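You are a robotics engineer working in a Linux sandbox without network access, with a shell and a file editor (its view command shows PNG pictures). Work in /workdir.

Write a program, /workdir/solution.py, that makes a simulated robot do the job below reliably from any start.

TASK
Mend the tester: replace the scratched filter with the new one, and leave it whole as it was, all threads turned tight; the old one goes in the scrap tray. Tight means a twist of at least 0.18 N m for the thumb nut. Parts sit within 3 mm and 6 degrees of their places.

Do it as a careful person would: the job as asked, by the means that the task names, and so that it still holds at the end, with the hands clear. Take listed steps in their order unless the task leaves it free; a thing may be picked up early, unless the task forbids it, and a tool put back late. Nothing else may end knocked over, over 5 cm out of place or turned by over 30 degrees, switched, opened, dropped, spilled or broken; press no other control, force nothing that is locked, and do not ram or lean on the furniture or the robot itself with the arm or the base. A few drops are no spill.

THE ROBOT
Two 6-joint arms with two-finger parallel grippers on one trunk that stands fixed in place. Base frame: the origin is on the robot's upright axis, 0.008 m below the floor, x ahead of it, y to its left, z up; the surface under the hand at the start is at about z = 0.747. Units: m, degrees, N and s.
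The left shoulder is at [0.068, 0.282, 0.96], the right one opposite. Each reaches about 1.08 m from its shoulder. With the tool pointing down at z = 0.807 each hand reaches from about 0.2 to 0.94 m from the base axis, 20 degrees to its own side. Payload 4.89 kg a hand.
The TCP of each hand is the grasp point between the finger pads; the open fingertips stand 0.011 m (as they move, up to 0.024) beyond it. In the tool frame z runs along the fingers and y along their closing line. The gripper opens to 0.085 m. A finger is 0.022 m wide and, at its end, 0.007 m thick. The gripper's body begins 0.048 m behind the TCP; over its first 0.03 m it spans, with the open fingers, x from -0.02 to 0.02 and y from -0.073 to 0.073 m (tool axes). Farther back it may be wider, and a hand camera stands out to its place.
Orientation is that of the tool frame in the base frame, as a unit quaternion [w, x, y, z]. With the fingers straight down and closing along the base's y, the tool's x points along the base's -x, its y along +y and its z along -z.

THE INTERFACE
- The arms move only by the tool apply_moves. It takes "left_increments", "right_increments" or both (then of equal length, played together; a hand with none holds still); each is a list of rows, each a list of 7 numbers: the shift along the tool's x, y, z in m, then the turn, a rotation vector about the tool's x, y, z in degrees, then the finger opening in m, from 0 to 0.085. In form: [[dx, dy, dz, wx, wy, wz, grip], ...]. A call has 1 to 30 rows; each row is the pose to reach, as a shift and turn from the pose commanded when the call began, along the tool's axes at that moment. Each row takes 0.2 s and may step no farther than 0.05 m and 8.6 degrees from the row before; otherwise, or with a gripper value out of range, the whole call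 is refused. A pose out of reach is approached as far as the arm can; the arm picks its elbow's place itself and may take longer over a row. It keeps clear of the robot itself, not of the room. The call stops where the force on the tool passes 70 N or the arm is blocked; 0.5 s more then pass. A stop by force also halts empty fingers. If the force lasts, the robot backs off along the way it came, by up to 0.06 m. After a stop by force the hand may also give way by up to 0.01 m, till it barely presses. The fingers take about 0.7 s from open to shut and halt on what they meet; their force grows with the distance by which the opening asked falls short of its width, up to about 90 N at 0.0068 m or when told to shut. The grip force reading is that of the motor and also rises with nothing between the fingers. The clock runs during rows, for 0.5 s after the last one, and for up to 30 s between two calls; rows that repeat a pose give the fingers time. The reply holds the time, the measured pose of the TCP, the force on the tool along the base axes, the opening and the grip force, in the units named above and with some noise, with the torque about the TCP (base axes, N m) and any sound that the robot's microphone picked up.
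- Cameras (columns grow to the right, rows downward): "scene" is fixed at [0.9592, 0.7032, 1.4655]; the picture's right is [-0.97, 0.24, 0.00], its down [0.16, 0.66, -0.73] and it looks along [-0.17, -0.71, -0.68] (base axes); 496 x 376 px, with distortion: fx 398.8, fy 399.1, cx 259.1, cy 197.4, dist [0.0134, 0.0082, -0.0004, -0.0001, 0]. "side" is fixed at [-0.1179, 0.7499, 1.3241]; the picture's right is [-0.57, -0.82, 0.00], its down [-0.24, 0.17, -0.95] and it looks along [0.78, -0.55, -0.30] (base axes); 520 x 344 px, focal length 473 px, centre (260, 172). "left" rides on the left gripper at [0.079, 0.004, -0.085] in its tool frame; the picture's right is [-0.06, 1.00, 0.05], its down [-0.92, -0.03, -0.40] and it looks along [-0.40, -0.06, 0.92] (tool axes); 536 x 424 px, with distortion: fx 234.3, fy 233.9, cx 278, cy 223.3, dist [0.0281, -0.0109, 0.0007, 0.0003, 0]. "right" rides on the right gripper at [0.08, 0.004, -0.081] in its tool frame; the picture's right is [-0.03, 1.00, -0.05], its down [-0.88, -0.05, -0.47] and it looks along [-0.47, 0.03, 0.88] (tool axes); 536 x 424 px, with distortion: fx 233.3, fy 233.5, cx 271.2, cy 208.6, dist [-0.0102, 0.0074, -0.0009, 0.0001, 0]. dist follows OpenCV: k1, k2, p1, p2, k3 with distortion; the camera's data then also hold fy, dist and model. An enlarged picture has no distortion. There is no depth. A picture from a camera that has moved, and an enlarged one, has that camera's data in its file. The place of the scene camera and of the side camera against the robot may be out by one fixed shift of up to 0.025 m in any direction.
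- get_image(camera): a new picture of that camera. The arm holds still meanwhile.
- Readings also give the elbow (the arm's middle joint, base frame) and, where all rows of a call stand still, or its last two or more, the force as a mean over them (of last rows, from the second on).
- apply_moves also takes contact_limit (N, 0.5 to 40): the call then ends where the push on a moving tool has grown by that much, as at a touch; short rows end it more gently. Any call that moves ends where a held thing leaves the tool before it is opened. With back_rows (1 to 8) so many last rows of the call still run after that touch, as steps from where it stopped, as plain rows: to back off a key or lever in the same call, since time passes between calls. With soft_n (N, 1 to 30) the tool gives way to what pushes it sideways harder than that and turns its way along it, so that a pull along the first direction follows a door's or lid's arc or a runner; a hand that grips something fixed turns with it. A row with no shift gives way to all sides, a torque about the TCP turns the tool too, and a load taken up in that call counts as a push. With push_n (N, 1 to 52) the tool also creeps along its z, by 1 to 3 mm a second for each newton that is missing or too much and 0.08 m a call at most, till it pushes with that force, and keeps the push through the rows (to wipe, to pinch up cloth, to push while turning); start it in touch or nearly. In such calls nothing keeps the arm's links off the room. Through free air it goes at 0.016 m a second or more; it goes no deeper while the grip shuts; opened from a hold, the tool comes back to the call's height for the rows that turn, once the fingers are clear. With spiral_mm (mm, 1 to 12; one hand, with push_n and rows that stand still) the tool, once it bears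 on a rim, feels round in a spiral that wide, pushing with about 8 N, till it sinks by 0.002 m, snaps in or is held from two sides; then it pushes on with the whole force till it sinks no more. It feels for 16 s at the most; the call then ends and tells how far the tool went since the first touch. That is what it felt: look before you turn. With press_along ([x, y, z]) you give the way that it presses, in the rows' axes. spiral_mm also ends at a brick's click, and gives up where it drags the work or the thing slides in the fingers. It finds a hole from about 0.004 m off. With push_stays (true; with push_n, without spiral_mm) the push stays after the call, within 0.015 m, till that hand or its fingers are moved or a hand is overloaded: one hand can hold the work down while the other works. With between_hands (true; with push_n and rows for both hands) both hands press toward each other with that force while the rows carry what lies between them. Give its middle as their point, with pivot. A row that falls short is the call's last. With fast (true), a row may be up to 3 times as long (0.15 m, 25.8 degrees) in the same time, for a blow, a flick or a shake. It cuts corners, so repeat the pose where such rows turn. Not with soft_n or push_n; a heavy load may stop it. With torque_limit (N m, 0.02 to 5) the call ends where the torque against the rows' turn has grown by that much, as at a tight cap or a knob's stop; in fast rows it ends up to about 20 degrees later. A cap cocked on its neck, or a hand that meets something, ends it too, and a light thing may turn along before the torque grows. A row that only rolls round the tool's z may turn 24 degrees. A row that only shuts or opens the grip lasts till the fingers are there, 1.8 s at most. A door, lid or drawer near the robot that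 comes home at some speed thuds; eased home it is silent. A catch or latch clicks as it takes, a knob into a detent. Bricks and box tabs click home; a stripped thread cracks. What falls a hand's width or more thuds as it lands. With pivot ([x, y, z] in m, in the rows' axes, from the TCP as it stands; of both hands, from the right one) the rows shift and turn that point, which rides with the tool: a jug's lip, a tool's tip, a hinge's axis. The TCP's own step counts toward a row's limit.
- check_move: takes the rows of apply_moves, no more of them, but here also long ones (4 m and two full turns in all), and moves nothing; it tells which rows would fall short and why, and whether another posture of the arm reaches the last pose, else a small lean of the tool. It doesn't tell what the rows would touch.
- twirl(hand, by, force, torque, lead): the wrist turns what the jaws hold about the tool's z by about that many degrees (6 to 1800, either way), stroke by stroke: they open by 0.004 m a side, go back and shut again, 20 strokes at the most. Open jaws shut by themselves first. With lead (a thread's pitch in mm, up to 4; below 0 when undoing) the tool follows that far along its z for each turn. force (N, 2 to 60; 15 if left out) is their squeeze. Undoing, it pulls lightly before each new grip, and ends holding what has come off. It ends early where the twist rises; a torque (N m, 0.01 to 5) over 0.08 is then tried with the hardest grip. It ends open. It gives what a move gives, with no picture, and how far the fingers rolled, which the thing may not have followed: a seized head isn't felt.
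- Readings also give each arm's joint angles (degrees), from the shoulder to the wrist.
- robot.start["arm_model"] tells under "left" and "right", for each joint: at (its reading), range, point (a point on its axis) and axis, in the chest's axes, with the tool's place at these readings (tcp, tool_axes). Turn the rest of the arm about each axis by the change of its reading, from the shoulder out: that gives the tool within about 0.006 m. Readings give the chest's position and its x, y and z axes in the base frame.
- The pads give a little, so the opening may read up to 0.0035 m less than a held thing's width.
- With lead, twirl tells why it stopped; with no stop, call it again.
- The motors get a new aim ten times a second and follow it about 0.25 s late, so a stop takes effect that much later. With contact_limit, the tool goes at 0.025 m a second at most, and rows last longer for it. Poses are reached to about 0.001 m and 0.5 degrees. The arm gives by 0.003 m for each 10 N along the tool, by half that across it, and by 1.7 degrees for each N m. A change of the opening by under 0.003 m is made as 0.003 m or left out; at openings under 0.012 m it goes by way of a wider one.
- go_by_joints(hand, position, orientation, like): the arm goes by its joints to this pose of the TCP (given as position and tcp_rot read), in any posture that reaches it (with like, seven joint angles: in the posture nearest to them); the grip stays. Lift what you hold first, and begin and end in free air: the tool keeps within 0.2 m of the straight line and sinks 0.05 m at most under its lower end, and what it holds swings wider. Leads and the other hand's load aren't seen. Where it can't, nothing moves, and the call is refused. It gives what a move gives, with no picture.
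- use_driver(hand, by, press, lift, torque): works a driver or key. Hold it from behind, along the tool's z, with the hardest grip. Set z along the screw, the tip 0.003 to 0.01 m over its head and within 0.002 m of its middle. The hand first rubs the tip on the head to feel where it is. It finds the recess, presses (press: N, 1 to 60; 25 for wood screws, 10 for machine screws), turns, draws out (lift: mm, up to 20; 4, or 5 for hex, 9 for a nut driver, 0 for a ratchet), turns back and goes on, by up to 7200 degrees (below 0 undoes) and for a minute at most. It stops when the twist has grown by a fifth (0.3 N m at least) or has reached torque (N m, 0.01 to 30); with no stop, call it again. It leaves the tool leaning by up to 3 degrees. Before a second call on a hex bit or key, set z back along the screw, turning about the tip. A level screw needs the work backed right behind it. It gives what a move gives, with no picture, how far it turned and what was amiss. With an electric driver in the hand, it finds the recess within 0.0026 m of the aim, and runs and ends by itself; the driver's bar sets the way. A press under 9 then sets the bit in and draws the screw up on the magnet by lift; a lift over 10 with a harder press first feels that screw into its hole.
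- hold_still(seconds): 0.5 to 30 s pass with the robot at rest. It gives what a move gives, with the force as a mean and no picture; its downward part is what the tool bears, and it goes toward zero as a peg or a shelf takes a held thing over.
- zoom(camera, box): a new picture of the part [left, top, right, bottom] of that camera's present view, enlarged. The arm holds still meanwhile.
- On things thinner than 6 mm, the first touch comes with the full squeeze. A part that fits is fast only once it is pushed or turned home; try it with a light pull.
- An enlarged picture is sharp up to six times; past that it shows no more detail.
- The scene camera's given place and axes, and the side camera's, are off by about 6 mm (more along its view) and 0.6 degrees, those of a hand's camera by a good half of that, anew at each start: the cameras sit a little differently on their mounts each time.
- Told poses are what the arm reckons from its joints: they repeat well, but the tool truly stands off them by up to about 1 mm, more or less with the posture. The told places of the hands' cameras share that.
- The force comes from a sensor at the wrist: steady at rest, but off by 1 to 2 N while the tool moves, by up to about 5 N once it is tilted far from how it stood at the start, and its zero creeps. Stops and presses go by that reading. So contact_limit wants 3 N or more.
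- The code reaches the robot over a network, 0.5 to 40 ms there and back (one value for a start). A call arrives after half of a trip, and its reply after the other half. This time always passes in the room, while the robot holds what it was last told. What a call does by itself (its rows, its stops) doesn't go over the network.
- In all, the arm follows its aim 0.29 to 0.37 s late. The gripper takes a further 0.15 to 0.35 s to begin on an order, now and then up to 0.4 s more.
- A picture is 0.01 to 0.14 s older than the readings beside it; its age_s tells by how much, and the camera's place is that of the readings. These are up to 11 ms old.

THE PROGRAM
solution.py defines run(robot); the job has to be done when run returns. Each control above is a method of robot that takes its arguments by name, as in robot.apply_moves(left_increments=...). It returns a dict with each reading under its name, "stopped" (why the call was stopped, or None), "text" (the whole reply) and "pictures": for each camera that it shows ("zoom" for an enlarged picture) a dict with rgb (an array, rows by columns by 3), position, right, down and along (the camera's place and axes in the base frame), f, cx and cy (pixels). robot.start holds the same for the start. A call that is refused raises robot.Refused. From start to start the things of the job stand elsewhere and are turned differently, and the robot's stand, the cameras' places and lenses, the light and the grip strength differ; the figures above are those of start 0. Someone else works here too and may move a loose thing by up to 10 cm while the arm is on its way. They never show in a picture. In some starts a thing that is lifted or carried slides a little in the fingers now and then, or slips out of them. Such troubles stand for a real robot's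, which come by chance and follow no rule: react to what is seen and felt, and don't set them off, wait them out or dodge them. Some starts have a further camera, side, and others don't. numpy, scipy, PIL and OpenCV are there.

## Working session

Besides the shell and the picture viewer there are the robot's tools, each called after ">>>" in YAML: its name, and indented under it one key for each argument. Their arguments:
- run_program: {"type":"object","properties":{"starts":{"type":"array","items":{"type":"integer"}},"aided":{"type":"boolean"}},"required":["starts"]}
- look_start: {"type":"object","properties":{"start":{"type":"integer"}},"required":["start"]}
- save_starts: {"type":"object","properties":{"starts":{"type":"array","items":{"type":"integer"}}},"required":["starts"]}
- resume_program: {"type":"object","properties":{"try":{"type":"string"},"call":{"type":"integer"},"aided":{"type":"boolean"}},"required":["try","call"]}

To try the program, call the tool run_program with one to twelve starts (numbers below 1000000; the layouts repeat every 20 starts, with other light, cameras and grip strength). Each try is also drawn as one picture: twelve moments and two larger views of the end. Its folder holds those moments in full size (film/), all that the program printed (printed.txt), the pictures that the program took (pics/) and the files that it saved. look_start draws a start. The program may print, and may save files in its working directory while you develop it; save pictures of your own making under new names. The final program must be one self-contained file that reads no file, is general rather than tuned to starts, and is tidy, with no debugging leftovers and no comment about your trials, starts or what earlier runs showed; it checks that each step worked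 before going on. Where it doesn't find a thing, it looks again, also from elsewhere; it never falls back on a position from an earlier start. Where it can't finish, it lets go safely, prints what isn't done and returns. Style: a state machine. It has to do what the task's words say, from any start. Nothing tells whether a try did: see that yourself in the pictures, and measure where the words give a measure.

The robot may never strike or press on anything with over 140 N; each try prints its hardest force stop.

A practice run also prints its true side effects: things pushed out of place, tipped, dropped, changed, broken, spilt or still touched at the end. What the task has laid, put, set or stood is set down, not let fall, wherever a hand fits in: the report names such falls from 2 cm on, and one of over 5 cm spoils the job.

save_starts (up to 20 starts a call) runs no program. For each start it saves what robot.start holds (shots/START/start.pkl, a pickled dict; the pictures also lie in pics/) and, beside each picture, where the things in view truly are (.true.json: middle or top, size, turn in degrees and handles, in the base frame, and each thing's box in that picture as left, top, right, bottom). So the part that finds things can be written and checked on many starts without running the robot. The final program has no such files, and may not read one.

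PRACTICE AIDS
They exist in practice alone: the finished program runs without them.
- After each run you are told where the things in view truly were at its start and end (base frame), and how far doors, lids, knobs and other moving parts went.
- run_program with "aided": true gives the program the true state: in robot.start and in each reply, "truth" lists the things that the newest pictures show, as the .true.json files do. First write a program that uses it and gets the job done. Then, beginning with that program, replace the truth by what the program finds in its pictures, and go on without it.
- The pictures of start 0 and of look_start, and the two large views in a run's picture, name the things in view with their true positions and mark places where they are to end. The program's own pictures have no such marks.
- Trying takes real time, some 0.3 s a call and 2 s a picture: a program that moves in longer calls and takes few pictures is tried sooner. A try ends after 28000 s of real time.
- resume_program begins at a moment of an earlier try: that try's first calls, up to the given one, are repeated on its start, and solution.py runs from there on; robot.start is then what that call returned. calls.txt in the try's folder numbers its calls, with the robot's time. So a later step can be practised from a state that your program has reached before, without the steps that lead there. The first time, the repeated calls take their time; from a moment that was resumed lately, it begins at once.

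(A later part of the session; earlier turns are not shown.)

```bash
cd /workdir && grep -v "^track\|zoom\|get_image" runs/035_start186/log.txt | awk '/^STATE/{s=$2} !(s=="SEARCH" && /^   #/)' | cut -c1-200 | head -170
```

```text
STATE CHOOSE stage plate @474 err [ 0.1 -0.9  0. ] tilt 180
STATE APPROACH stage plate @474
STATE SHOVE stage plate @474
   #475 t=905.7 r n=1 [0.0 0.0 0.0|0 0 0|0.0] 779.0 -55.3 944.5 F 0.89 -0.32 -0.43 Tz -0.02 w 0.0 51.1 j 99
   #476 t=907.8 r n=7 [7.5 7.1 133.3|0 -0 2|0.0] 785.1 -47.2 810.8 F 0.93 -0.06 0.28 Tz -0.01 w 0.0 50.8 j 102
   #477 t=910.4 r n=10 [0.1 0.0 25.7|-0 0 0|0.0] cont=4.800000000000001 785.4 -47.1 785.1 F 1.0 -0.7 0.3 Tz -0.01 w 0.0 51.2 j 102
   #478 t=915.2 r n=21 [-59.9 -0.1 0.0|-0 0 0|0.0] cont=4.800000000000001 791.8 -106.9 785.6 F 0.6 0.4 -0.1 Tz -0.03 w 0.0 52.4 j 97
   #479 t=916.1 r n=1 [2.7 0.1 -0.2|-0 0 -0|0.0] 790.9 -104.3 785.5 F 0.9 -0.1 -0.6 Tz -0.02 w 0.0 51.0 j 97
STATE SEARCH stage plate @479
guess [ 0.791 -0.097  0.763] 0.89 [ 0.791 -0.097  0.763] 0 0.86 0.98 0.91 [([0.79, -0.096, 0.763], -84.0, 180)]
STATE CHOOSE stage plate @496 err [ 0.6 -1.1  0. ] tilt 180
STATE APPROACH stage plate @496
STATE SHOVE stage plate @496
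   #497 t=968.9 r n=1 [0.0 0.0 0.0|0 0 0|0.0] 771.1 -103.8 944.4 F 0.8 -0.67 -0.06 Tz 0.0 w 0.0 51.2 j 100
   #498 t=974.8 r n=26 [5.1 20.0 113.2|-0 0 178|0.0] 790.8 -96.6 831.0 F 0.6 0.1 0.6 Tz 0.0 w 0.0 51.1 j -82
   #499 t=976.2 r n=4 [0.1 0.1 20.0|-0 0 -0|0.0] 790.6 -97.5 811.3 F 0.75 0.17 0.02 Tz -0.02 w 0.0 51.5 j -82
   #500 t=978.8 r n=10 [-0.1 -0.0 25.8|-0 0 -0|0.0] cont=4.800000000000001 790.9 -96.8 784.9 F 0.5 0.9 0.2 Tz -0.01 w 0.0 51.5 j -82
   #501 t=983.6 r n=21 [-59.9 0.0 -0.2|0 -0 0|0.0] cont=4.800000000000001 784.6 -37.2 785.8 F 0.2 -0.6 0.0 Tz -0.01 w 0.0 51.3 j -78
   #502 t=984.5 r n=1 [2.9 -0.4 -0.4|-0 0 -0|0.0] 785.3 -39.9 785.7 F 0.8 0.1 0.0 Tz -0.02 w 0.0 51.3 j -78
STATE SEARCH stage plate @502
guess [ 0.785 -0.047  0.763] 0.87 [ 0.785 -0.047  0.763] 0 0.86 0.98 0.89 [([0.785, -0.047, 0.763], -83.0, 180)]
STATE CHOOSE stage plate @520 err [ 0.2 -0.1  0.1] tilt 180
STATE APPROACH stage plate @520
STATE SHOVE stage plate @520
   #521 t=1032.7 r n=1 [0.0 0.0 0.0|0 0 0|0.0] 779.0 -55.9 944.3 F 0.78 0.01 0.25 Tz -0.03 w 0.0 51.2 j 99
   #522 t=1038.8 r n=27 [7.7 7.4 133.1|0 -0 -179|0.0] 784.8 -47.3 810.7 F 1.25 0.52 -0.41 Tz -0.02 w 0.0 50.5 j -78
   #523 t=1041.4 r n=10 [-0.1 -0.1 25.7|0 -0 -0|0.0] cont=4.800000000000001 785.1 -47.1 785.7 F -0.1 0.5 -0.4 Tz -0.01 w 0.0 51.5 j -78
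   #524 t=1046.3 r n=21 [60.0 -0.1 0.1|0 -0 -0|0.0] cont=4.800000000000001 792.6 -106.5 785.5 F 0.7 0.3 -0.4 Tz -0.02 w 0.0 51.4 j -83
   #525 t=1047.1 r n=1 [-3.1 -0.5 -0.1|0 0 -0|0.0] 792.2 -103.7 785.6 F 1.1 0.6 -0.1 Tz -0.03 w 0.0 51.1 j -83
STATE SEARCH stage plate @525
guess [ 0.791 -0.097  0.763] 0.88 [ 0.791 -0.097  0.763] 0 0.84 0.98 0.91 [([0.791, -0.096, 0.763], -83.0, 180)]
STATE CHOOSE stage plate @542 err [ 0.1 -0.6  0.1] tilt 180
STATE APPROACH stage plate @542
STATE SHOVE stage plate @542
   #543 t=1094.8 r n=1 [0.0 0.0 0.0|0 0 0|0.0] 770.9 -103.4 944.2 F 0.92 -0.01 -0.1 Tz -0.02 w 0.0 51.3 j 100
   #544 t=1096.4 r n=5 [5.3 20.5 113.1|-0 -0 -2|0.0] 790.7 -96.0 831.3 F 1.0 0.2 -0.3 Tz -0.02 w 0.0 51.1 j 98
   #545 t=1097.8 r n=4 [-0.1 0.1 20.0|-0 0 -0|0.0] 791.3 -96.4 811.3 F 1.47 0.55 -0.08 Tz -0.01 w 0.0 50.4 j 98
   #546 t=1100.5 r n=10 [-0.0 -0.1 25.8|0 -0 -0|0.0] cont=4.800000000000001 791.1 -96.2 785.6 F 0.9 0.0 0.2 Tz -0.02 w 0.0 51.1 j 98
   #547 t=1105.3 r n=21 [59.9 -0.0 0.1|0 -0 -0|0.0] cont=4.800000000000001 784.1 -37.5 785.9 F 1.0 -0.2 0.1 Tz -0.03 w 0.0 51.2 j 102
   #548 t=1106.1 r n=1 [-3.4 -0.1 -0.4|-0 0 0|0.0] 784.0 -40.6 785.7 F 1.0 -0.6 -0.5 Tz -0.01 w 0.0 51.5 j 102
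STATE SEARCH stage plate @548
guess [ 0.785 -0.047  0.763] 0.86 [ 0.785 -0.047  0.763] 1 0.9 0.99 0.9 [([0.785, -0.047, 0.763], -84.0, 180)]
STATE CHOOSE stage plate @566 err [ 0.1 -0.3  0.1] tilt 180
STATE APPROACH stage plate @566
STATE SHOVE stage plate @566
   #567 t=1159.2 r n=1 [0.0 0.0 0.0|0 0 0|0.0] 778.7 -56.0 944.1 F 1.09 -0.07 -1.24 Tz -0.02 w 0.0 51.6 j 99
   #568 t=1163.0 r n=16 [12.6 14.0 129.9|22 3 -88|0.0] 790.8 -41.5 814.6 F 0.35 0.24 -0.41 Tz -0.01 w 0.0 51.0 j 15
   #569 t=1165.7 r n=10 [-7.0 5.5 24.3|0 -0 -0|0.0] cont=4.800000000000001 791.1 -41.7 788.9 F 0.4 0.0 -0.8 Tz -0.05 w 0.0 51.0 j 15
   #570 t=1170.5 r n=21 [-1.8 -58.5 12.9|0 -0 -0|0.0] cont=4.800000000000001 798.0 -100.5 788.4 F 1.0 0.5 -0.2 Tz -0.04 w 0.0 50.8 j 12
   #571 t=1171.3 r n=1 [-0.2 3.3 -0.7|-0 0 0|0.0] 797.3 -98.0 788.3 F 0.6 0.4 0.1 Tz -0.04 w 0.0 51.3 j 12
STATE SEARCH stage plate @571
guess [ 0.794 -0.091  0.763] 0.86 [ 0.794 -0.091  0.763] 0 0.87 0.98 0.95 [([0.794, -0.09, 0.763], -86.0, 180)]
STATE CHOOSE stage plate @588 err [ 0.3 -0.7 -0.1] tilt 180
STATE APPROACH stage plate @588
STATE SHOVE stage plate @588
   #589 t=1221.6 r n=1 [0.0 0.0 0.0|0 0 0|0.0] 771.7 -97.1 944.7 F 0.55 -0.3 -0.88 Tz 0.0 w 0.0 51.3 j 100
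   #590 t=1225.5 r n=16 [-1.9 28.2 130.4|-2 22 -88|0.0] 800.0 -96.7 813.9 F 0.53 0.7 -1.05 Tz 0.05 w 0.0 51.7 j 4
   #591 t=1228.1 r n=10 [-5.8 -6.6 24.2|0 0 -0|0.0] cont=4.800000000000001 799.6 -96.8 787.8 F 0.4 0.1 -0.3 Tz 0.05 w 0.0 51.2 j 4
   #592 t=1233.1 r n=22 [-1.9 58.0 15.4|0 -0 -0|0.0] cont=4.800000000000001 795.5 -36.9 787.6 F 0.4 0.5 -0.1 Tz 0.05 w 0.0 51.3 j 8
   #593 t=1234.0 r n=1 [0.5 -3.2 -0.3|-0 0 0|0.0] 795.3 -39.6 787.8 F 0.5 0.3 -1.1 Tz 0.05 w 0.0 51.2 j 8
STATE SEARCH stage plate @593
guess [ 0.795 -0.046  0.763] 0.86 [ 0.795 -0.046  0.763] 0 0.9 0.98 1.0 [([0.794, -0.046, 0.763], -83.0, 180)]
STATE CHOOSE stage plate @611 err [ 0.7 -0.4  0.1] tilt 180
STATE APPROACH stage plate @611
plan right SEAT [-50.      0.     23.707] (-104.31303114488566, array([0., 0., 0.])) (-104.59452007227722, array([0., 0., 0.])) [ 0.7053 -0.0537  0.8031]
   #612 t=1284.8 r n=7 [54.8 17.2 118.1|-0 -0 1|0.0] 788.9 3.6 826.3 F 1.4 0.09 -0.64 Tz -0.01 w 0.0 51.3 j 104
check stage plate [ 0.2  -0.21  0.  ] 0.98 0.99 0.36
STATE GRASP stage plate @614 err [ 0.9 -0.6  0.1] tilt 180
   #615 t=1286.6 r n=1 [0.0 0.0 0.0|0 0 0|62.6] 789.0 3.5 826.4 F 1.1 -0.07 -0.56 Tz -0.01 w 62.7 0.2 j 105
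   #616 t=1288.0 r n=4 [-0.3 0.2 34.8|-0 -0 0|62.6] 788.9 3.6 791.4 F 1.4 -0.1 -0.3 Tz 0.0 w 62.7 0.0 j 105
   #617 t=1289.3 r n=3 [-0.1 0.0 8.5|-0 -0 -0|62.6] cont=4.800000000000001 789.1 3.4 783.1 F 0.7 -0.2 0.5 Tz 0.0 w 62.7 0.0 j 105
   #618 t=1290.5 r n=3 [0.0 0.0 0.0|0 0 0|62.6] 789.1 3.4 783.2 F 0.87 -0.24 0.5 Tz 0.0 w 62.7 0.1 j 105
   #619 t=1291.7 r n=1 [0.0 0.0 0.0|0 0 0|49.1] 789.3 3.4 783.5 F 1.2 0.1 0.58 Tz -0.02 w 54.8 38.6 j 105
STATE LIFT stage plate @619
   #620 t=1293.9 r n=8 [0.0 -0.0 -30.0|-0 0 0|49.1] cont=6.0 789.0 3.4 813.0 F 1.6 0.0 -1.8 Tz -0.03 w 54.8 38.7 j 105
STATE CARRY stage plate @620
   #621 t=1295.8 r n=6 [0.2 0.1 -120.0|-0 -0 0|49.1] 789.0 3.3 933.1 F 1.1 -0.6 -1.0 Tz -0.03 w 54.8 37.4 j 105
   #622 t=1297.4 r n=5 [2.5 -91.2 -0.5|0 0 -2|49.1] 698.1 -4.7 932.4 F 1.0 0.7 -0.7 Tz 0.01 w 54.8 38.1 j 104
   #623 t=1298.8 r n=4 [0.1 0.0 12.8|0 -0 0|49.1] 698.5 -4.6 920.1 F 1.99 0.27 -0.69 Tz 0.0 w 54.8 38.2 j 104
hold stage plate [-0.4 -0.2  0.3] 0.1 0.84
STATE INSERT stage plate @625 err [ 0.8 -0.   0.1] tilt 180
   #626 t=1300.8 r n=6 [-0.3 -74.7 -0.0|-0 0 -0|49.1] 624.0 -15.5 920.2 F 0.98 0.39 -1.53 Tz -0.02 w 54.8 38.2 j 106
tester [705.3184 -53.6871 759.6767] -81.64
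tester [705.2444 -53.1846 759.6767] -81.75 0.79
   #628 t=1303.1 r n=8 [1.2 74.8 8.1|0 -0 0|49.1] 698.4 -3.3 912.4 F 0.6 -0.6 -0.8 Tz -0.02 w 54.8 38.1 j 105
   #629 t=1307.9 r n=21 [0.0 -0.1 19.1|0 0 0|49.1] cont=3.0 698.4 -3.0 896.1 F 1.4 -0.3 0.1 Tz -0.02 w 54.8 38.7 j 105 stopped:row 21 ): the force on the tool changed by as much as
down [ 0.3871  0.3185 69.2639] -11.990189807064233
   #630 t=1314.5 r n=30 [-0.0 0.0 0.0|0 -0 0|49.1] push=3.0 pres=[0.0030296299409082084, -0.00261340601243469, 0.9999919956936831] 698.0 -2.9 866.9 F 1.4 0.1 -0.4 Tz -0.02 w 54.8 38.2 j 105
   #631 t=1315.5 r n=2 [0.2 -0.4 -0.0|0 0 0|49.1] 698.2 -2.9 866.7 F 1.7 0.4 -0.3 Tz 0.05 w 54.8 37.9 j 105
   #632 t=1317.9 r n=8 [0.0 -0.0 33.0|-0 0 -0|49.1] cont=4.800000000000001 698.3 -2.9 836.6 F 1.5 0.4 0.5 Tz 0.0 w 54.8 38.2 j 105 stopped:row 8 (: the force on the tool changed by as much as 
down [0.2871 0.4185 9.7639] -71.49018980706423
   #633 t=1324.5 r n=30 [-0.0 0.0 -0.0|-0 0 0|49.1] push=3.0 pres=[-0.00019396760740956272, 0.0028215288046896173, 0.9999960006678884] 697.5 -2.9 836.8 F 0.0 -0.1 3.3 Tz -0.04 w 54.5 38.2 j 105
   #634 t=1325.5 r n=2 [0.1 -0.8 0.0|-0 -0 -0|49.1] 697.8 -2.9 836.8 F 1.6 -0.2 2.6 Tz -0.08 w 54.5 38.4 j 105
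   #635 t=1326.8 r n=2 [-0.0 -0.0 3.0|-0 0 -0|49.1] cont=4.800000000000001 697.7 -2.9 836.8 F 0.8 0.6 0.4 Tz -0.02 w 54.5 37.7 j 105 stopped:row 2 (: the force on the tool changed by as much as 
down [-0.3129  0.4185  9.9639] -71.29018980706425
   #636 t=1333.4 r n=30 [-0.0 0.0 0.0|-0 -0 0|49.1] push=3.0 pres=[-0.004131069384552722, -0.0017172759360204628, 0.9999899925644753] 696.5 -3.1 836.7 F 0.8 0.5 2.6 Tz -0.04 w 54.5 37.7 j 104
   #637 t=1334.4 r n=2 [-0.0 -1.2 -0.0|0 -0 0|49.1] 695.9 -3.0 836.8 F 3.9 1.3 2.6 Tz -0.02 w 54.5 38.3 j 104
   #638 t=1335.5 r n=2 [-0.0 0.0 2.9|0 -0 -0|49.1] cont=4.800000000000001 696.4 -2.8 836.7 F 1.5 0.0 1.1 Tz -0.03 w 54.5 38.2 j 104 stopped:row 2 (: the force on the tool changed by as much as 
down [-1.6129  0.5185  9.8639] -71.39018980706425
   #639 t=1342.1 r n=30 [-0.0 0.0 -0.0|-0 -0 0|49.1] push=3.0 pres=[-0.002820327157950322, -0.00021602505890683309, 0.9999959995359461] 695.4 -2.6 836.6 F 0.8 0.5 2.7 Tz 0.02 w 54.5 37.8 j 105
   #640 t=1343.1 r n=2 [0.3 -1.0 0.0|0 -0 1|49.1] 695.4 -2.8 836.6 F 1.7 2.1 2.3 Tz 0.21 w 54.5 38.0 j 105
   #641 t=1344.1 r n=2 [0.0 -0.0 2.8|0 -0 -0|49.1] cont=4.800000000000001 695.3 -2.8 836.6 F 1.1 0.6 0.7 Tz 0.0 w 54.5 38.2 j 105 stopped:row 2 (: the force on the tool changed by as much as 
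down [-2.7129  0.5185  9.7639] -71.49018980706423
   #642 t=1350.8 r n=30 [-0.0 0.0 -0.0|0 0 0|49.1] push=3.0 pres=[0.004131069384552722, 0.0017172759360204628, 0.9999899925644753] 694.9 -2.9 836.6 F 0.7 -0.6 2.5 Tz 0.02 w 54.5 38.0 j 105
   #643 t=1351.8 r n=2 [-0.0 -0.4 0.0|-0 0 0|49.1] 694.9 -2.9 836.6 F 0.7 0.4 2.8 Tz -0.01 w 54.5 38.1 j 105
   #644 t=1352.9 r n=2 [0.0 0.0 2.8|-0 0 -0|49.1] cont=4.800000000000001 694.9 -2.9 836.6 F 1.3 -0.2 -0.1 Tz 0.0 w 54.5 37.7 j 105 stopped:row 2 (: the force on the tool changed by as much as 
down [-3.1129  0.4185  9.7639] -71.49018980706423
TROUBLE the stage plate does not go into its place
STATE RECOVER stage plate @644 err [-69.6 -12.3  83.2] tilt 180
   #645 t=1354.1 r n=3 [0.0 0.0 0.0|0 0 0|49.1] 694.9 -2.9 836.6 F 0.65 -0.09 0.04 Tz -0.01 w 54.5 38.3 j 105
hold stage plate [-0.2 -0.1  0.6] 0.2 0.69
   #647 t=1359.8 r n=22 [-0.3 -0.0 -101.6|0 0 0|49.1] cont=7.0 693.9 -3.0 937.7 F 0.4 -0.2 -2.2 Tz -0.01 w 54.5 37.7 j 105
   #648 t=1365.4 r n=25 [51.2 85.8 -0.2|-0 0 -163|49.1] 771.8 59.7 938.1 F 0.89 -0.36 -1.23 Tz 0.0 w 54.5 38.9 j -55
   #649 t=1367.7 r n=8 [0.0 -0.2 109.7|0 0 -0|49.1] 771.9 59.3 828.4 F 1.03 0.32 -1.47 Tz 0.0 w 54.5 38.2 j -56
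   #650 t=1373.6 r n=30 [0.3 0.1 43.4|-0 -0 0|49.1] cont=3.0 771.9 59.1 793.3 F 0.9 0.2 0.3 Tz -0.01 w 54.5 38.5 j -56 stopped:row 27 ): the force on the tool changed by as much as
   #651 t=1374.8 r n=1 [0.0 0.0 0.0|0 0 0|62.6] 771.8 59.2 793.3 F 0.59 0.0 0.36 Tz 0.0 w 62.7 0.1 j -56
   #652 t=1380.4 r n=25 [-0.1 0.5 -119.6|0 -0 -0|62.6] cont=7.0 771.7 58.9 913.3 F 1.3 0.6 -0.4 Tz -0.02 w 62.7 0.2 j -56
STATE CHOOSE stage plate @652 err [1.  0.  0.5] tilt 180
STATE SEARCH stage plate @652
guess [0.78  0.109 0.773] 0.75 [0.78  0.109 0.773] 0 0.76 0.98 1.0 [([0.779, 0.109, 0.773], 81.0, 180)]
STATE CHOOSE stage plate @668 err [ 0.8 -0.4 -0.1] tilt 180
STATE APPROACH stage plate @668
plan right SEAT [ 0.      0.     15.4257] (53.17991366644418, array([0., 0., 0.])) (-100.96730886272502, array([0., 0., 0.])) [ 0.7052 -0.0532  0.8031]
   #669 t=1426.0 r n=24 [10.4 3.1 114.1|0 -0 -153|62.6] 780.1 108.3 830.0 F 1.48 0.05 -0.55 Tz 0.0 w 62.7 0.1 j -53
STATE GRASP stage plate @670 err [ 0.8 -0.4 -0.1] tilt 180
   #671 t=1426.8 r n=1 [0.0 0.0 0.0|0 0 0|62.6] 780.1 108.3 830.0 F 1.51 0.03 -0.58 Tz 0.01 w 62.7 0.0 j -53
   #672 t=1428.1 r n=3 [-0.1 0.1 29.0|0 0 -0|62.6] 779.9 108.4 801.1 F 1.0 0.8 0.3 Tz 0.0 w 62.7 0.0 j -53
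   #673 t=1429.7 r n=5 [-0.0 0.0 16.7|0 0 -0|62.6] cont=4.800000000000001 779.7 108.3 784.1 F 1.1 0.6 -0.6 Tz 0.0 w 62.7 0.1 j -53
   #674 t=1430.9 r n=3 [0.0 0.0 0.0|0 0 0|62.6] 779.8 108.3 784.3 F 0.85 0.54 -0.21 Tz 0.0 w 62.7 0.1 j -53
   #675 t=1432.1 r n=1 [0.0 0.0 0.0|0 0 0|49.1] 779.7 108.5 785.0 F 1.03 -0.06 0.12 Tz -0.02 w 54.5 37.4 j -53
STATE LIFT stage plate @675
   #676 t=1434.3 r n=8 [-0.0 0.0 -30.0|0 -0 0|49.1] cont=6.0 780.1 108.7 814.5 F 1.8 0.4 -2.5 Tz -0.01 w 54.5 37.5 j -53
STATE CARRY stage plate @676
   #677 t=1436.8 r n=6 [-0.3 -0.3 -120.2|-0 -0 0|49.1] 780.7 109.1 934.9 F 1.4 -0.3 -1.4 Tz -0.02 w 54.5 39.1 j -53
   #678 t=1442.1 r n=23 [172.0 47.7 0.1|0 -0 162|49.1] 705.5 -53.1 934.6 F 1.5 1.3 -1.6 Tz -0.01 w 54.5 38.1 j 101
   #679 t=1443.5 r n=4 [-0.0 -0.1 17.7|0 0 0|49.1] 705.5 -53.3 916.8 F 1.3 0.51 -1.07 Tz -0.01 w 54.5 38.5 j 101
hold stage plate [-0.5  0.1  2.9] 0.6 0.88
   #682 t=1444.9 r n=3 [0.4 -0.2 -0.1|0 1 0|49.1] 704.5 -52.8 916.7 F 1.0 0.3 -1.48 Tz -0.01 w 54.5 38.5 j 101
hold stage plate [-0.2  0.2 -0.1] 0.0 0.9
STATE INSERT stage plate @684 err [ 0.7 -0.1  0.2] tilt 179
   #685 t=1447.1 r n=7 [0.1 -75.4 0.2|0 0 -0|49.1] 630.0 -63.5 916.2 F 1.3 0.34 -1.71 Tz 0.0 w 54.5 38.4 j 102
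tester [705.2444 -53.1846 759.6767] -81.75
tester [702.1399 -53.1806 759.6767] -81.64 0.88
   #687 t=1449.2 r n=7 [0.2 72.6 9.8|-0 -0 -0|49.1] 702.3 -52.6 906.8 F 1.0 0.3 -1.7 Tz 0.01 w 54.5 38.0 j 101
   #688 t=1454.0 r n=21 [-0.2 -0.1 19.0|-0 -0 -0|49.1] cont=3.0 702.3 -52.7 888.4 F 1.4 -0.2 -0.4 Tz 0.01 w 54.5 38.2 j 101
   #689 t=1457.3 r n=13 [-0.6 -0.1 59.4|-0 -0 -0|49.1] cont=4.800000000000001 702.0 -52.3 828.6 F 1.1 0.3 -1.0 Tz 0.0 w 54.5 38.6 j 101
   #690 t=1460.0 r n=14 [-0.2 -0.0 12.0|-0 -0 -0|49.1] cont=3.0 702.2 -52.5 822.4 F 1.1 0.5 -0.3 Tz 0.0 w 54.5 38.4 j 101 stopped:row 11 ): the force on the tool changed by as much as
down [0.2583 0.1764 0.8916] -80.36246616004871
STATE RELEASE stage plate @690
   #691 t=1461.6 r n=1 [0.0 0.0 0.0|0 0 0|62.6] 702.2 -52.5 822.4 F 0.98 0.01 -0.46 Tz 0.0 w 62.4 0.1 j 101
   #692 t=1463.6 r n=7 [0.6 -0.1 -86.7|0 -0 -0|62.6] 701.9 -52.6 908.7 F 1.2 -0.6 -0.5 Tz -0.01 w 62.4 0.1 j 101
STATE VERIFY stage plate @692
   #693 t=1465.2 r n=5 [0.2 -0.0 -25.0|0 0 0|62.6] 701.8 -52.7 934.1 F 1.78 -0.55 -0.91 Tz -0.01 w 62.4 0.0 j 101
tester [702.1399 -53.1806 759.6767] -81.64
tester [702.2724 -53.002  759.6767] -81.63 0.88
check stage plate [0.06 0.11 0.  ] 0.95 0.95 0.84
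STATE CHOOSE stage plate @695 err [ 0.6 -0.8  0. ] tilt 180
STATE APPROACH spacer tube @695
real time 751 cpu 80
```

```bash
cd /workdir && wc -l src/*.py && cat src/f_plan.py
```

```text
  246 src/a_arm.py
  315 src/b_shapes.py
  284 src/c_vision.py
  127 src/d_hand.py
  258 src/e_bench.py
  184 src/f_plan.py
  586 src/g_job.py
 2000 total


# ---------------------------------------------------------------- planning

class Goal(Enum):
    BENCH = "taken off and set aside"
    TRAY = "put in the scrap tray"
    SEAT = "fitted"
    STAND = "brought back, with the whole tester, to where it stood"


@dataclass
class Plan:
    """One transfer: the hand, its hold on the part, its poses to pick it up and to let it go, and where the part goes."""
    hand: Hand
    hold: Pose
    pick: Pose
    place: Pose
    goal: Goal
    target: Pose


class Planner:
    """Finds hand poses, parking places and paths that keep clear of things."""

    def __init__(self, bench):
        self.bench = bench
        self.failed = []     # hand poses that did not work, and that others are preferred to

    def headroom(self, pose, on_tester):
        """How far a part has to rise from this pose to be free."""
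        return self.bench.stud_top + 6 * MM - pose.p[2] if on_tester else 0.03

    def failures(self, tool):
        return sum(norm(tool.p - bad.p) < 0.01 and norm(turn_vector(tool.R.T @ bad.R)) < 25 for bad in self.failed)

    def stance(self, hand, part, pose, hold, on_tester):
        """The roomiest hand pose that holds the part at this pose, or None."""
        obstacles, options = self.bench.obstacles(part), []
        for twin in part.at(pose).twins():
            tool = twin @ hold.inverse()
            if self.failures(tool) < 2 and hand.reaches(tool) and hand.reaches(tool.raised(self.headroom(pose, on_tester)), 0.0):
                options.append((0.15 * (hand.posture(tool)[0] / 180) ** 2 + 0.5 * self.failures(tool), tool))
        best, least = None, np.inf
        for cost, tool in options:
            room = gaps(Body("hand", hand_shape(round((part.width + 2 * GAP) / MM)), tool), obstacles)
            cost += (ramp(room, 0.02, 0.0) ** 2).sum()
            if cost < least and room.min() > 0:
                best, least = tool, cost
        return best

    def rail_places(self):
        board = self.bench.board
        return [board.pose @ level(np.array([np.mean(RAILS) - out, side - 4, RAIL_HEIGHT]) * board.mm, flip)
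                for out in (0, 18) for side in (-50, 50) for flip in (0, 180)]

    def is_free(self, part, pose):
        return (gaps(part.at(pose), self.bench.things(part)).min() > 0.012
                and all(norm((pose.p - bad.p)[:2]) > 0.03 for bad in self.failed))

    def parking(self, part):
        """Places for a part, the best first: on the mat, else before the board."""
        bench, board = self.bench, self.bench.board
        others = [*bench.things(part), bench.fittings, *(bench.stage.at(pose) for pose in self.rail_places()[::2])]
        half = np.abs(part.shape.hull[:, :2]).max(0) + 8
        rows = [(y, 0.0) for y in np.linspace(-1, 1, 15) * (MAT_WIDTH - half[1])]
        rows += [(-bench.away @ board.pose.R[:, 1] * (MAT_WIDTH + half[1] + out), -BOARD_THICKNESS) for out in (25, 60, 95)]
        spots = board.place([(x, y, z) for x in np.linspace(-1, 1, 45) * (MAT_LENGTH - half[0] - 40) for y, z in rows])
        outline = lifted(part.shape.solids[0].outline(20.0)[0], 6) * part.mm @ board.pose.R.T
        room = np.min([other.distance(spots[:, None] + outline).min(1) for other in others], axis=0)
        cost = (np.linalg.norm(spots - bench.base.pose.p, axis=1) + 0.5 * spots[:, 0] + 5 * np.maximum(0.05 - room, 0)
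                + 0.2 * (spots[:, 2] < board.pose.p[2] - 5 * MM) + np.where(room > 0.02, 0, np.inf))
        while cost.min() < np.inf:
            spot = spots[np.argmin(cost)]
            cost[np.linalg.norm(spots - spot, axis=1) < 0.03] = np.inf
            yield from (level(spot, board.pose.yaw + flip) for flip in ((0,) if part.shape.round else (0, 180)))

    def targets(self, part, goal, tilt):
        tray = self.bench.tray
        if goal in (Goal.SEAT, Goal.STAND):
            return [self.bench.seat(part)]
        if goal is Goal.TRAY:
            return [level(tray.place(UP * TRAY_FLOOR), tray.pose.yaw)]
        places = self.parking(part)
        if tilt:
            places = (part.resting(pose.p, yaw, tilt).pose for pose in places for yaw in (0, 60, -60, 180)[:1 + tilt % 180])
        elif not part.shape.round:
            places = chain(self.rail_places(), places)
        return (pose for pose in places if self.is_free(part, pose))

    def transfers(self, hands, part, start, mounted, goal, tilt):
        """The ways to take the part from a pose to the goal in one go, leaving it at this tilt; the best first."""
        middle = round(start.tilt + tilt) / 2
        pitches = dict.fromkeys(sense * (middle + more) for more in (0, 9, -9, 18, -18, 27, -27) for sense in (1, -1))
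        if (mounted and part.shape in (NUT, OLD_FILTER)) or (goal is Goal.SEAT and part.shape is NUT):
            pitches = [0]
        for aside, pitch, hand in product(part.asides, pitches, hands):
            for hold in part.holds(pitch, aside):
                pick = self.stance(hand, part, start, hold, mounted)
                for target in self.targets(part, goal, tilt) if pick else ():
                    place = self.stance(hand, part, target, hold, goal is Goal.SEAT)
                    if place:
                        yield Plan(hand, hold, pick, place, goal, target)

    def first_of(self, hands, part, start, mounted, legs):
        """The first of the transfers that make these legs, each a goal and a tilt; or None."""
        for plan in islice(self.transfers(hands, part, start, mounted, *legs[0]), 40):
            if len(legs) == 1 or self.first_of(hands, part, plan.target, False, legs[1:]):
                return plan
        return None

    def plan(self, hands, part, goal):
        """The next transfer, or None. A toppled part is righted by quarter turns; a hemmed-in one first goes into the open."""
        tilt = 90 * round(part.pose.tilt / 90)
        legs = [(Goal.BENCH, less) for less in range(tilt - 90, -1, -90)] or [(goal, 0)]
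        return (self.first_of(hands, part, part.pose, part.mounted, legs)
                or self.first_of(hands, part, part.pose, part.mounted, [(Goal.BENCH, tilt), *legs]))

    def strokes(self, hand, part):
        """Pairs of poses between which the shut fingers push a part toward the open, the best first."""
        bench = self.bench
        obstacles, walls = bench.obstacles(part), [*bench.things(part), bench.fittings, bench.leaflet]
        leans = [(0, 0, 0), *(lean * heading(way) for lean in (20, 40) for way in range(0, 360, 45))]

        def room(ahead):
            found = [gaps(part.at(part.pose.moved(ahead * far)), walls).min() for far in (0.01, 0.025, 0.05)]
            return min(found) + found[-1]

        def tips(ahead):
            """Where the fingertips may start: in the stage's window, or behind a solid of the part."""
            if part.shape is STAGE and part.pose.tilt < 20:
                yield part.middle
            for hull in (part.place(solid.hull) for solid in part.shape.solids):
                rear = hull[hull @ ahead < (hull @ ahead).min() + 4 * MM].mean(0)
                yield from (rear - 0.017 * heading(bearing(ahead) + aside) for aside in (0, 20, -20))

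        for ahead in sorted(map(heading, bearing(part.pose.R[:, 1]) + np.arange(0, 360, 22.5)), key=room)[:5:-1]:
            for higher, tip, lean, roll in product((-5 * MM, 4 * MM), tips(ahead), leans, (90, -90, 0, 180)):
                R = hand_axes(bearing(ahead) + roll, lean)
                start = hand.above(Pose(tip - R[:, 2] * fingertip(0.0), R), max(tip[2] + higher, part.bottom + 2 * MM))
                before, at, past = sweep = [hand.bodies(start.moved(ahead * far))[0] for far in (0.0, 0.025, 0.06)]
                free = norm(tip - part.middle) < 1 * MM or gaps(before, [part]).min() > 0
                if (free and not self.failures(start) and gaps(at, [part]).min() < -1.5 * MM
                        and all(hand.reaches(body.pose) and gaps(body, obstacles).min() > 1 * MM for body in sweep)):
                    yield start, past.pose

    def onward(self, plan):
        """The rest of the transfer, for the hold and the bench as they are now.

        At worst the part is set aside, if need be with the fingertips meeting the ground just before it does.
        """
        hand, part = plan.hand, plan.hand.load
        for goal, short in ((plan.goal, 0.0), (Goal.BENCH, 0.0), (Goal.BENCH, 7 * MM)):
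            kept = [plan.target] if goal is Goal.BENCH and self.is_free(part, plan.target) else []
            for target in chain(kept, self.targets(part, goal, round(plan.target.tilt))):
                place = self.stance(hand, part, target.raised(short), hand.hold, goal is Goal.SEAT)
                if place:
                    return replace(plan, place=place.raised(-short), goal=goal, target=target)
        raise Trouble(f"there is no place for the {part.name}")

    def route(self, hand, goal):
        """The corners of the lowest clear way to the goal: up, across and down."""
        obstacles, start = self.bench.obstacles(hand.load), hand.pose

        def room(pose):
            return np.min([gaps(body, obstacles) for body in hand.bodies(pose)], axis=0)

        wanted = np.clip(np.minimum(room(start), room(goal)) - 1 * MM, 8 * MM, 18 * MM)
        top = self.bench.floor + 0.3
        for z in [*np.arange(min(start.p[2], goal.p[2]), top, 0.02), top]:
            one, two = (pose if pose.p[2] >= z else hand.within_reach(pose.at_height(z)) for pose in (start, goal))
            if all((room(pose) > wanted).all() for pose in hand.line(one, two, 0.02, 12.0)):
                break
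        return [pose for pose in (one, two) if pose is not start and pose is not goal] + [goal]

    def vantages(self, hand, point):
        """Hand poses from which the camera sees a point from all round, none of them near the wall."""
        bench = self.bench
        above = Pose(point, FINGERS_DOWN).at_height(bench.stud_top)
        for roll, shift in ((100, (0.01, 0, 0.06)), (0, (-0.08, 0.11, 0.1)), (0, (-0.08, -0.11, 0.1)), (-100, (0.01, 0, 0.06))):
            direction = hand.arm_bearing(above)[0] + roll
            spot = level(above.p, direction)(shift)
            spot -= bench.away * max((spot - bench.board.pose.p) @ bench.away - 0.07, 0.0)
            yield hand.within_reach(Pose(spot, hand_axes(direction)), 8 * MM)
```

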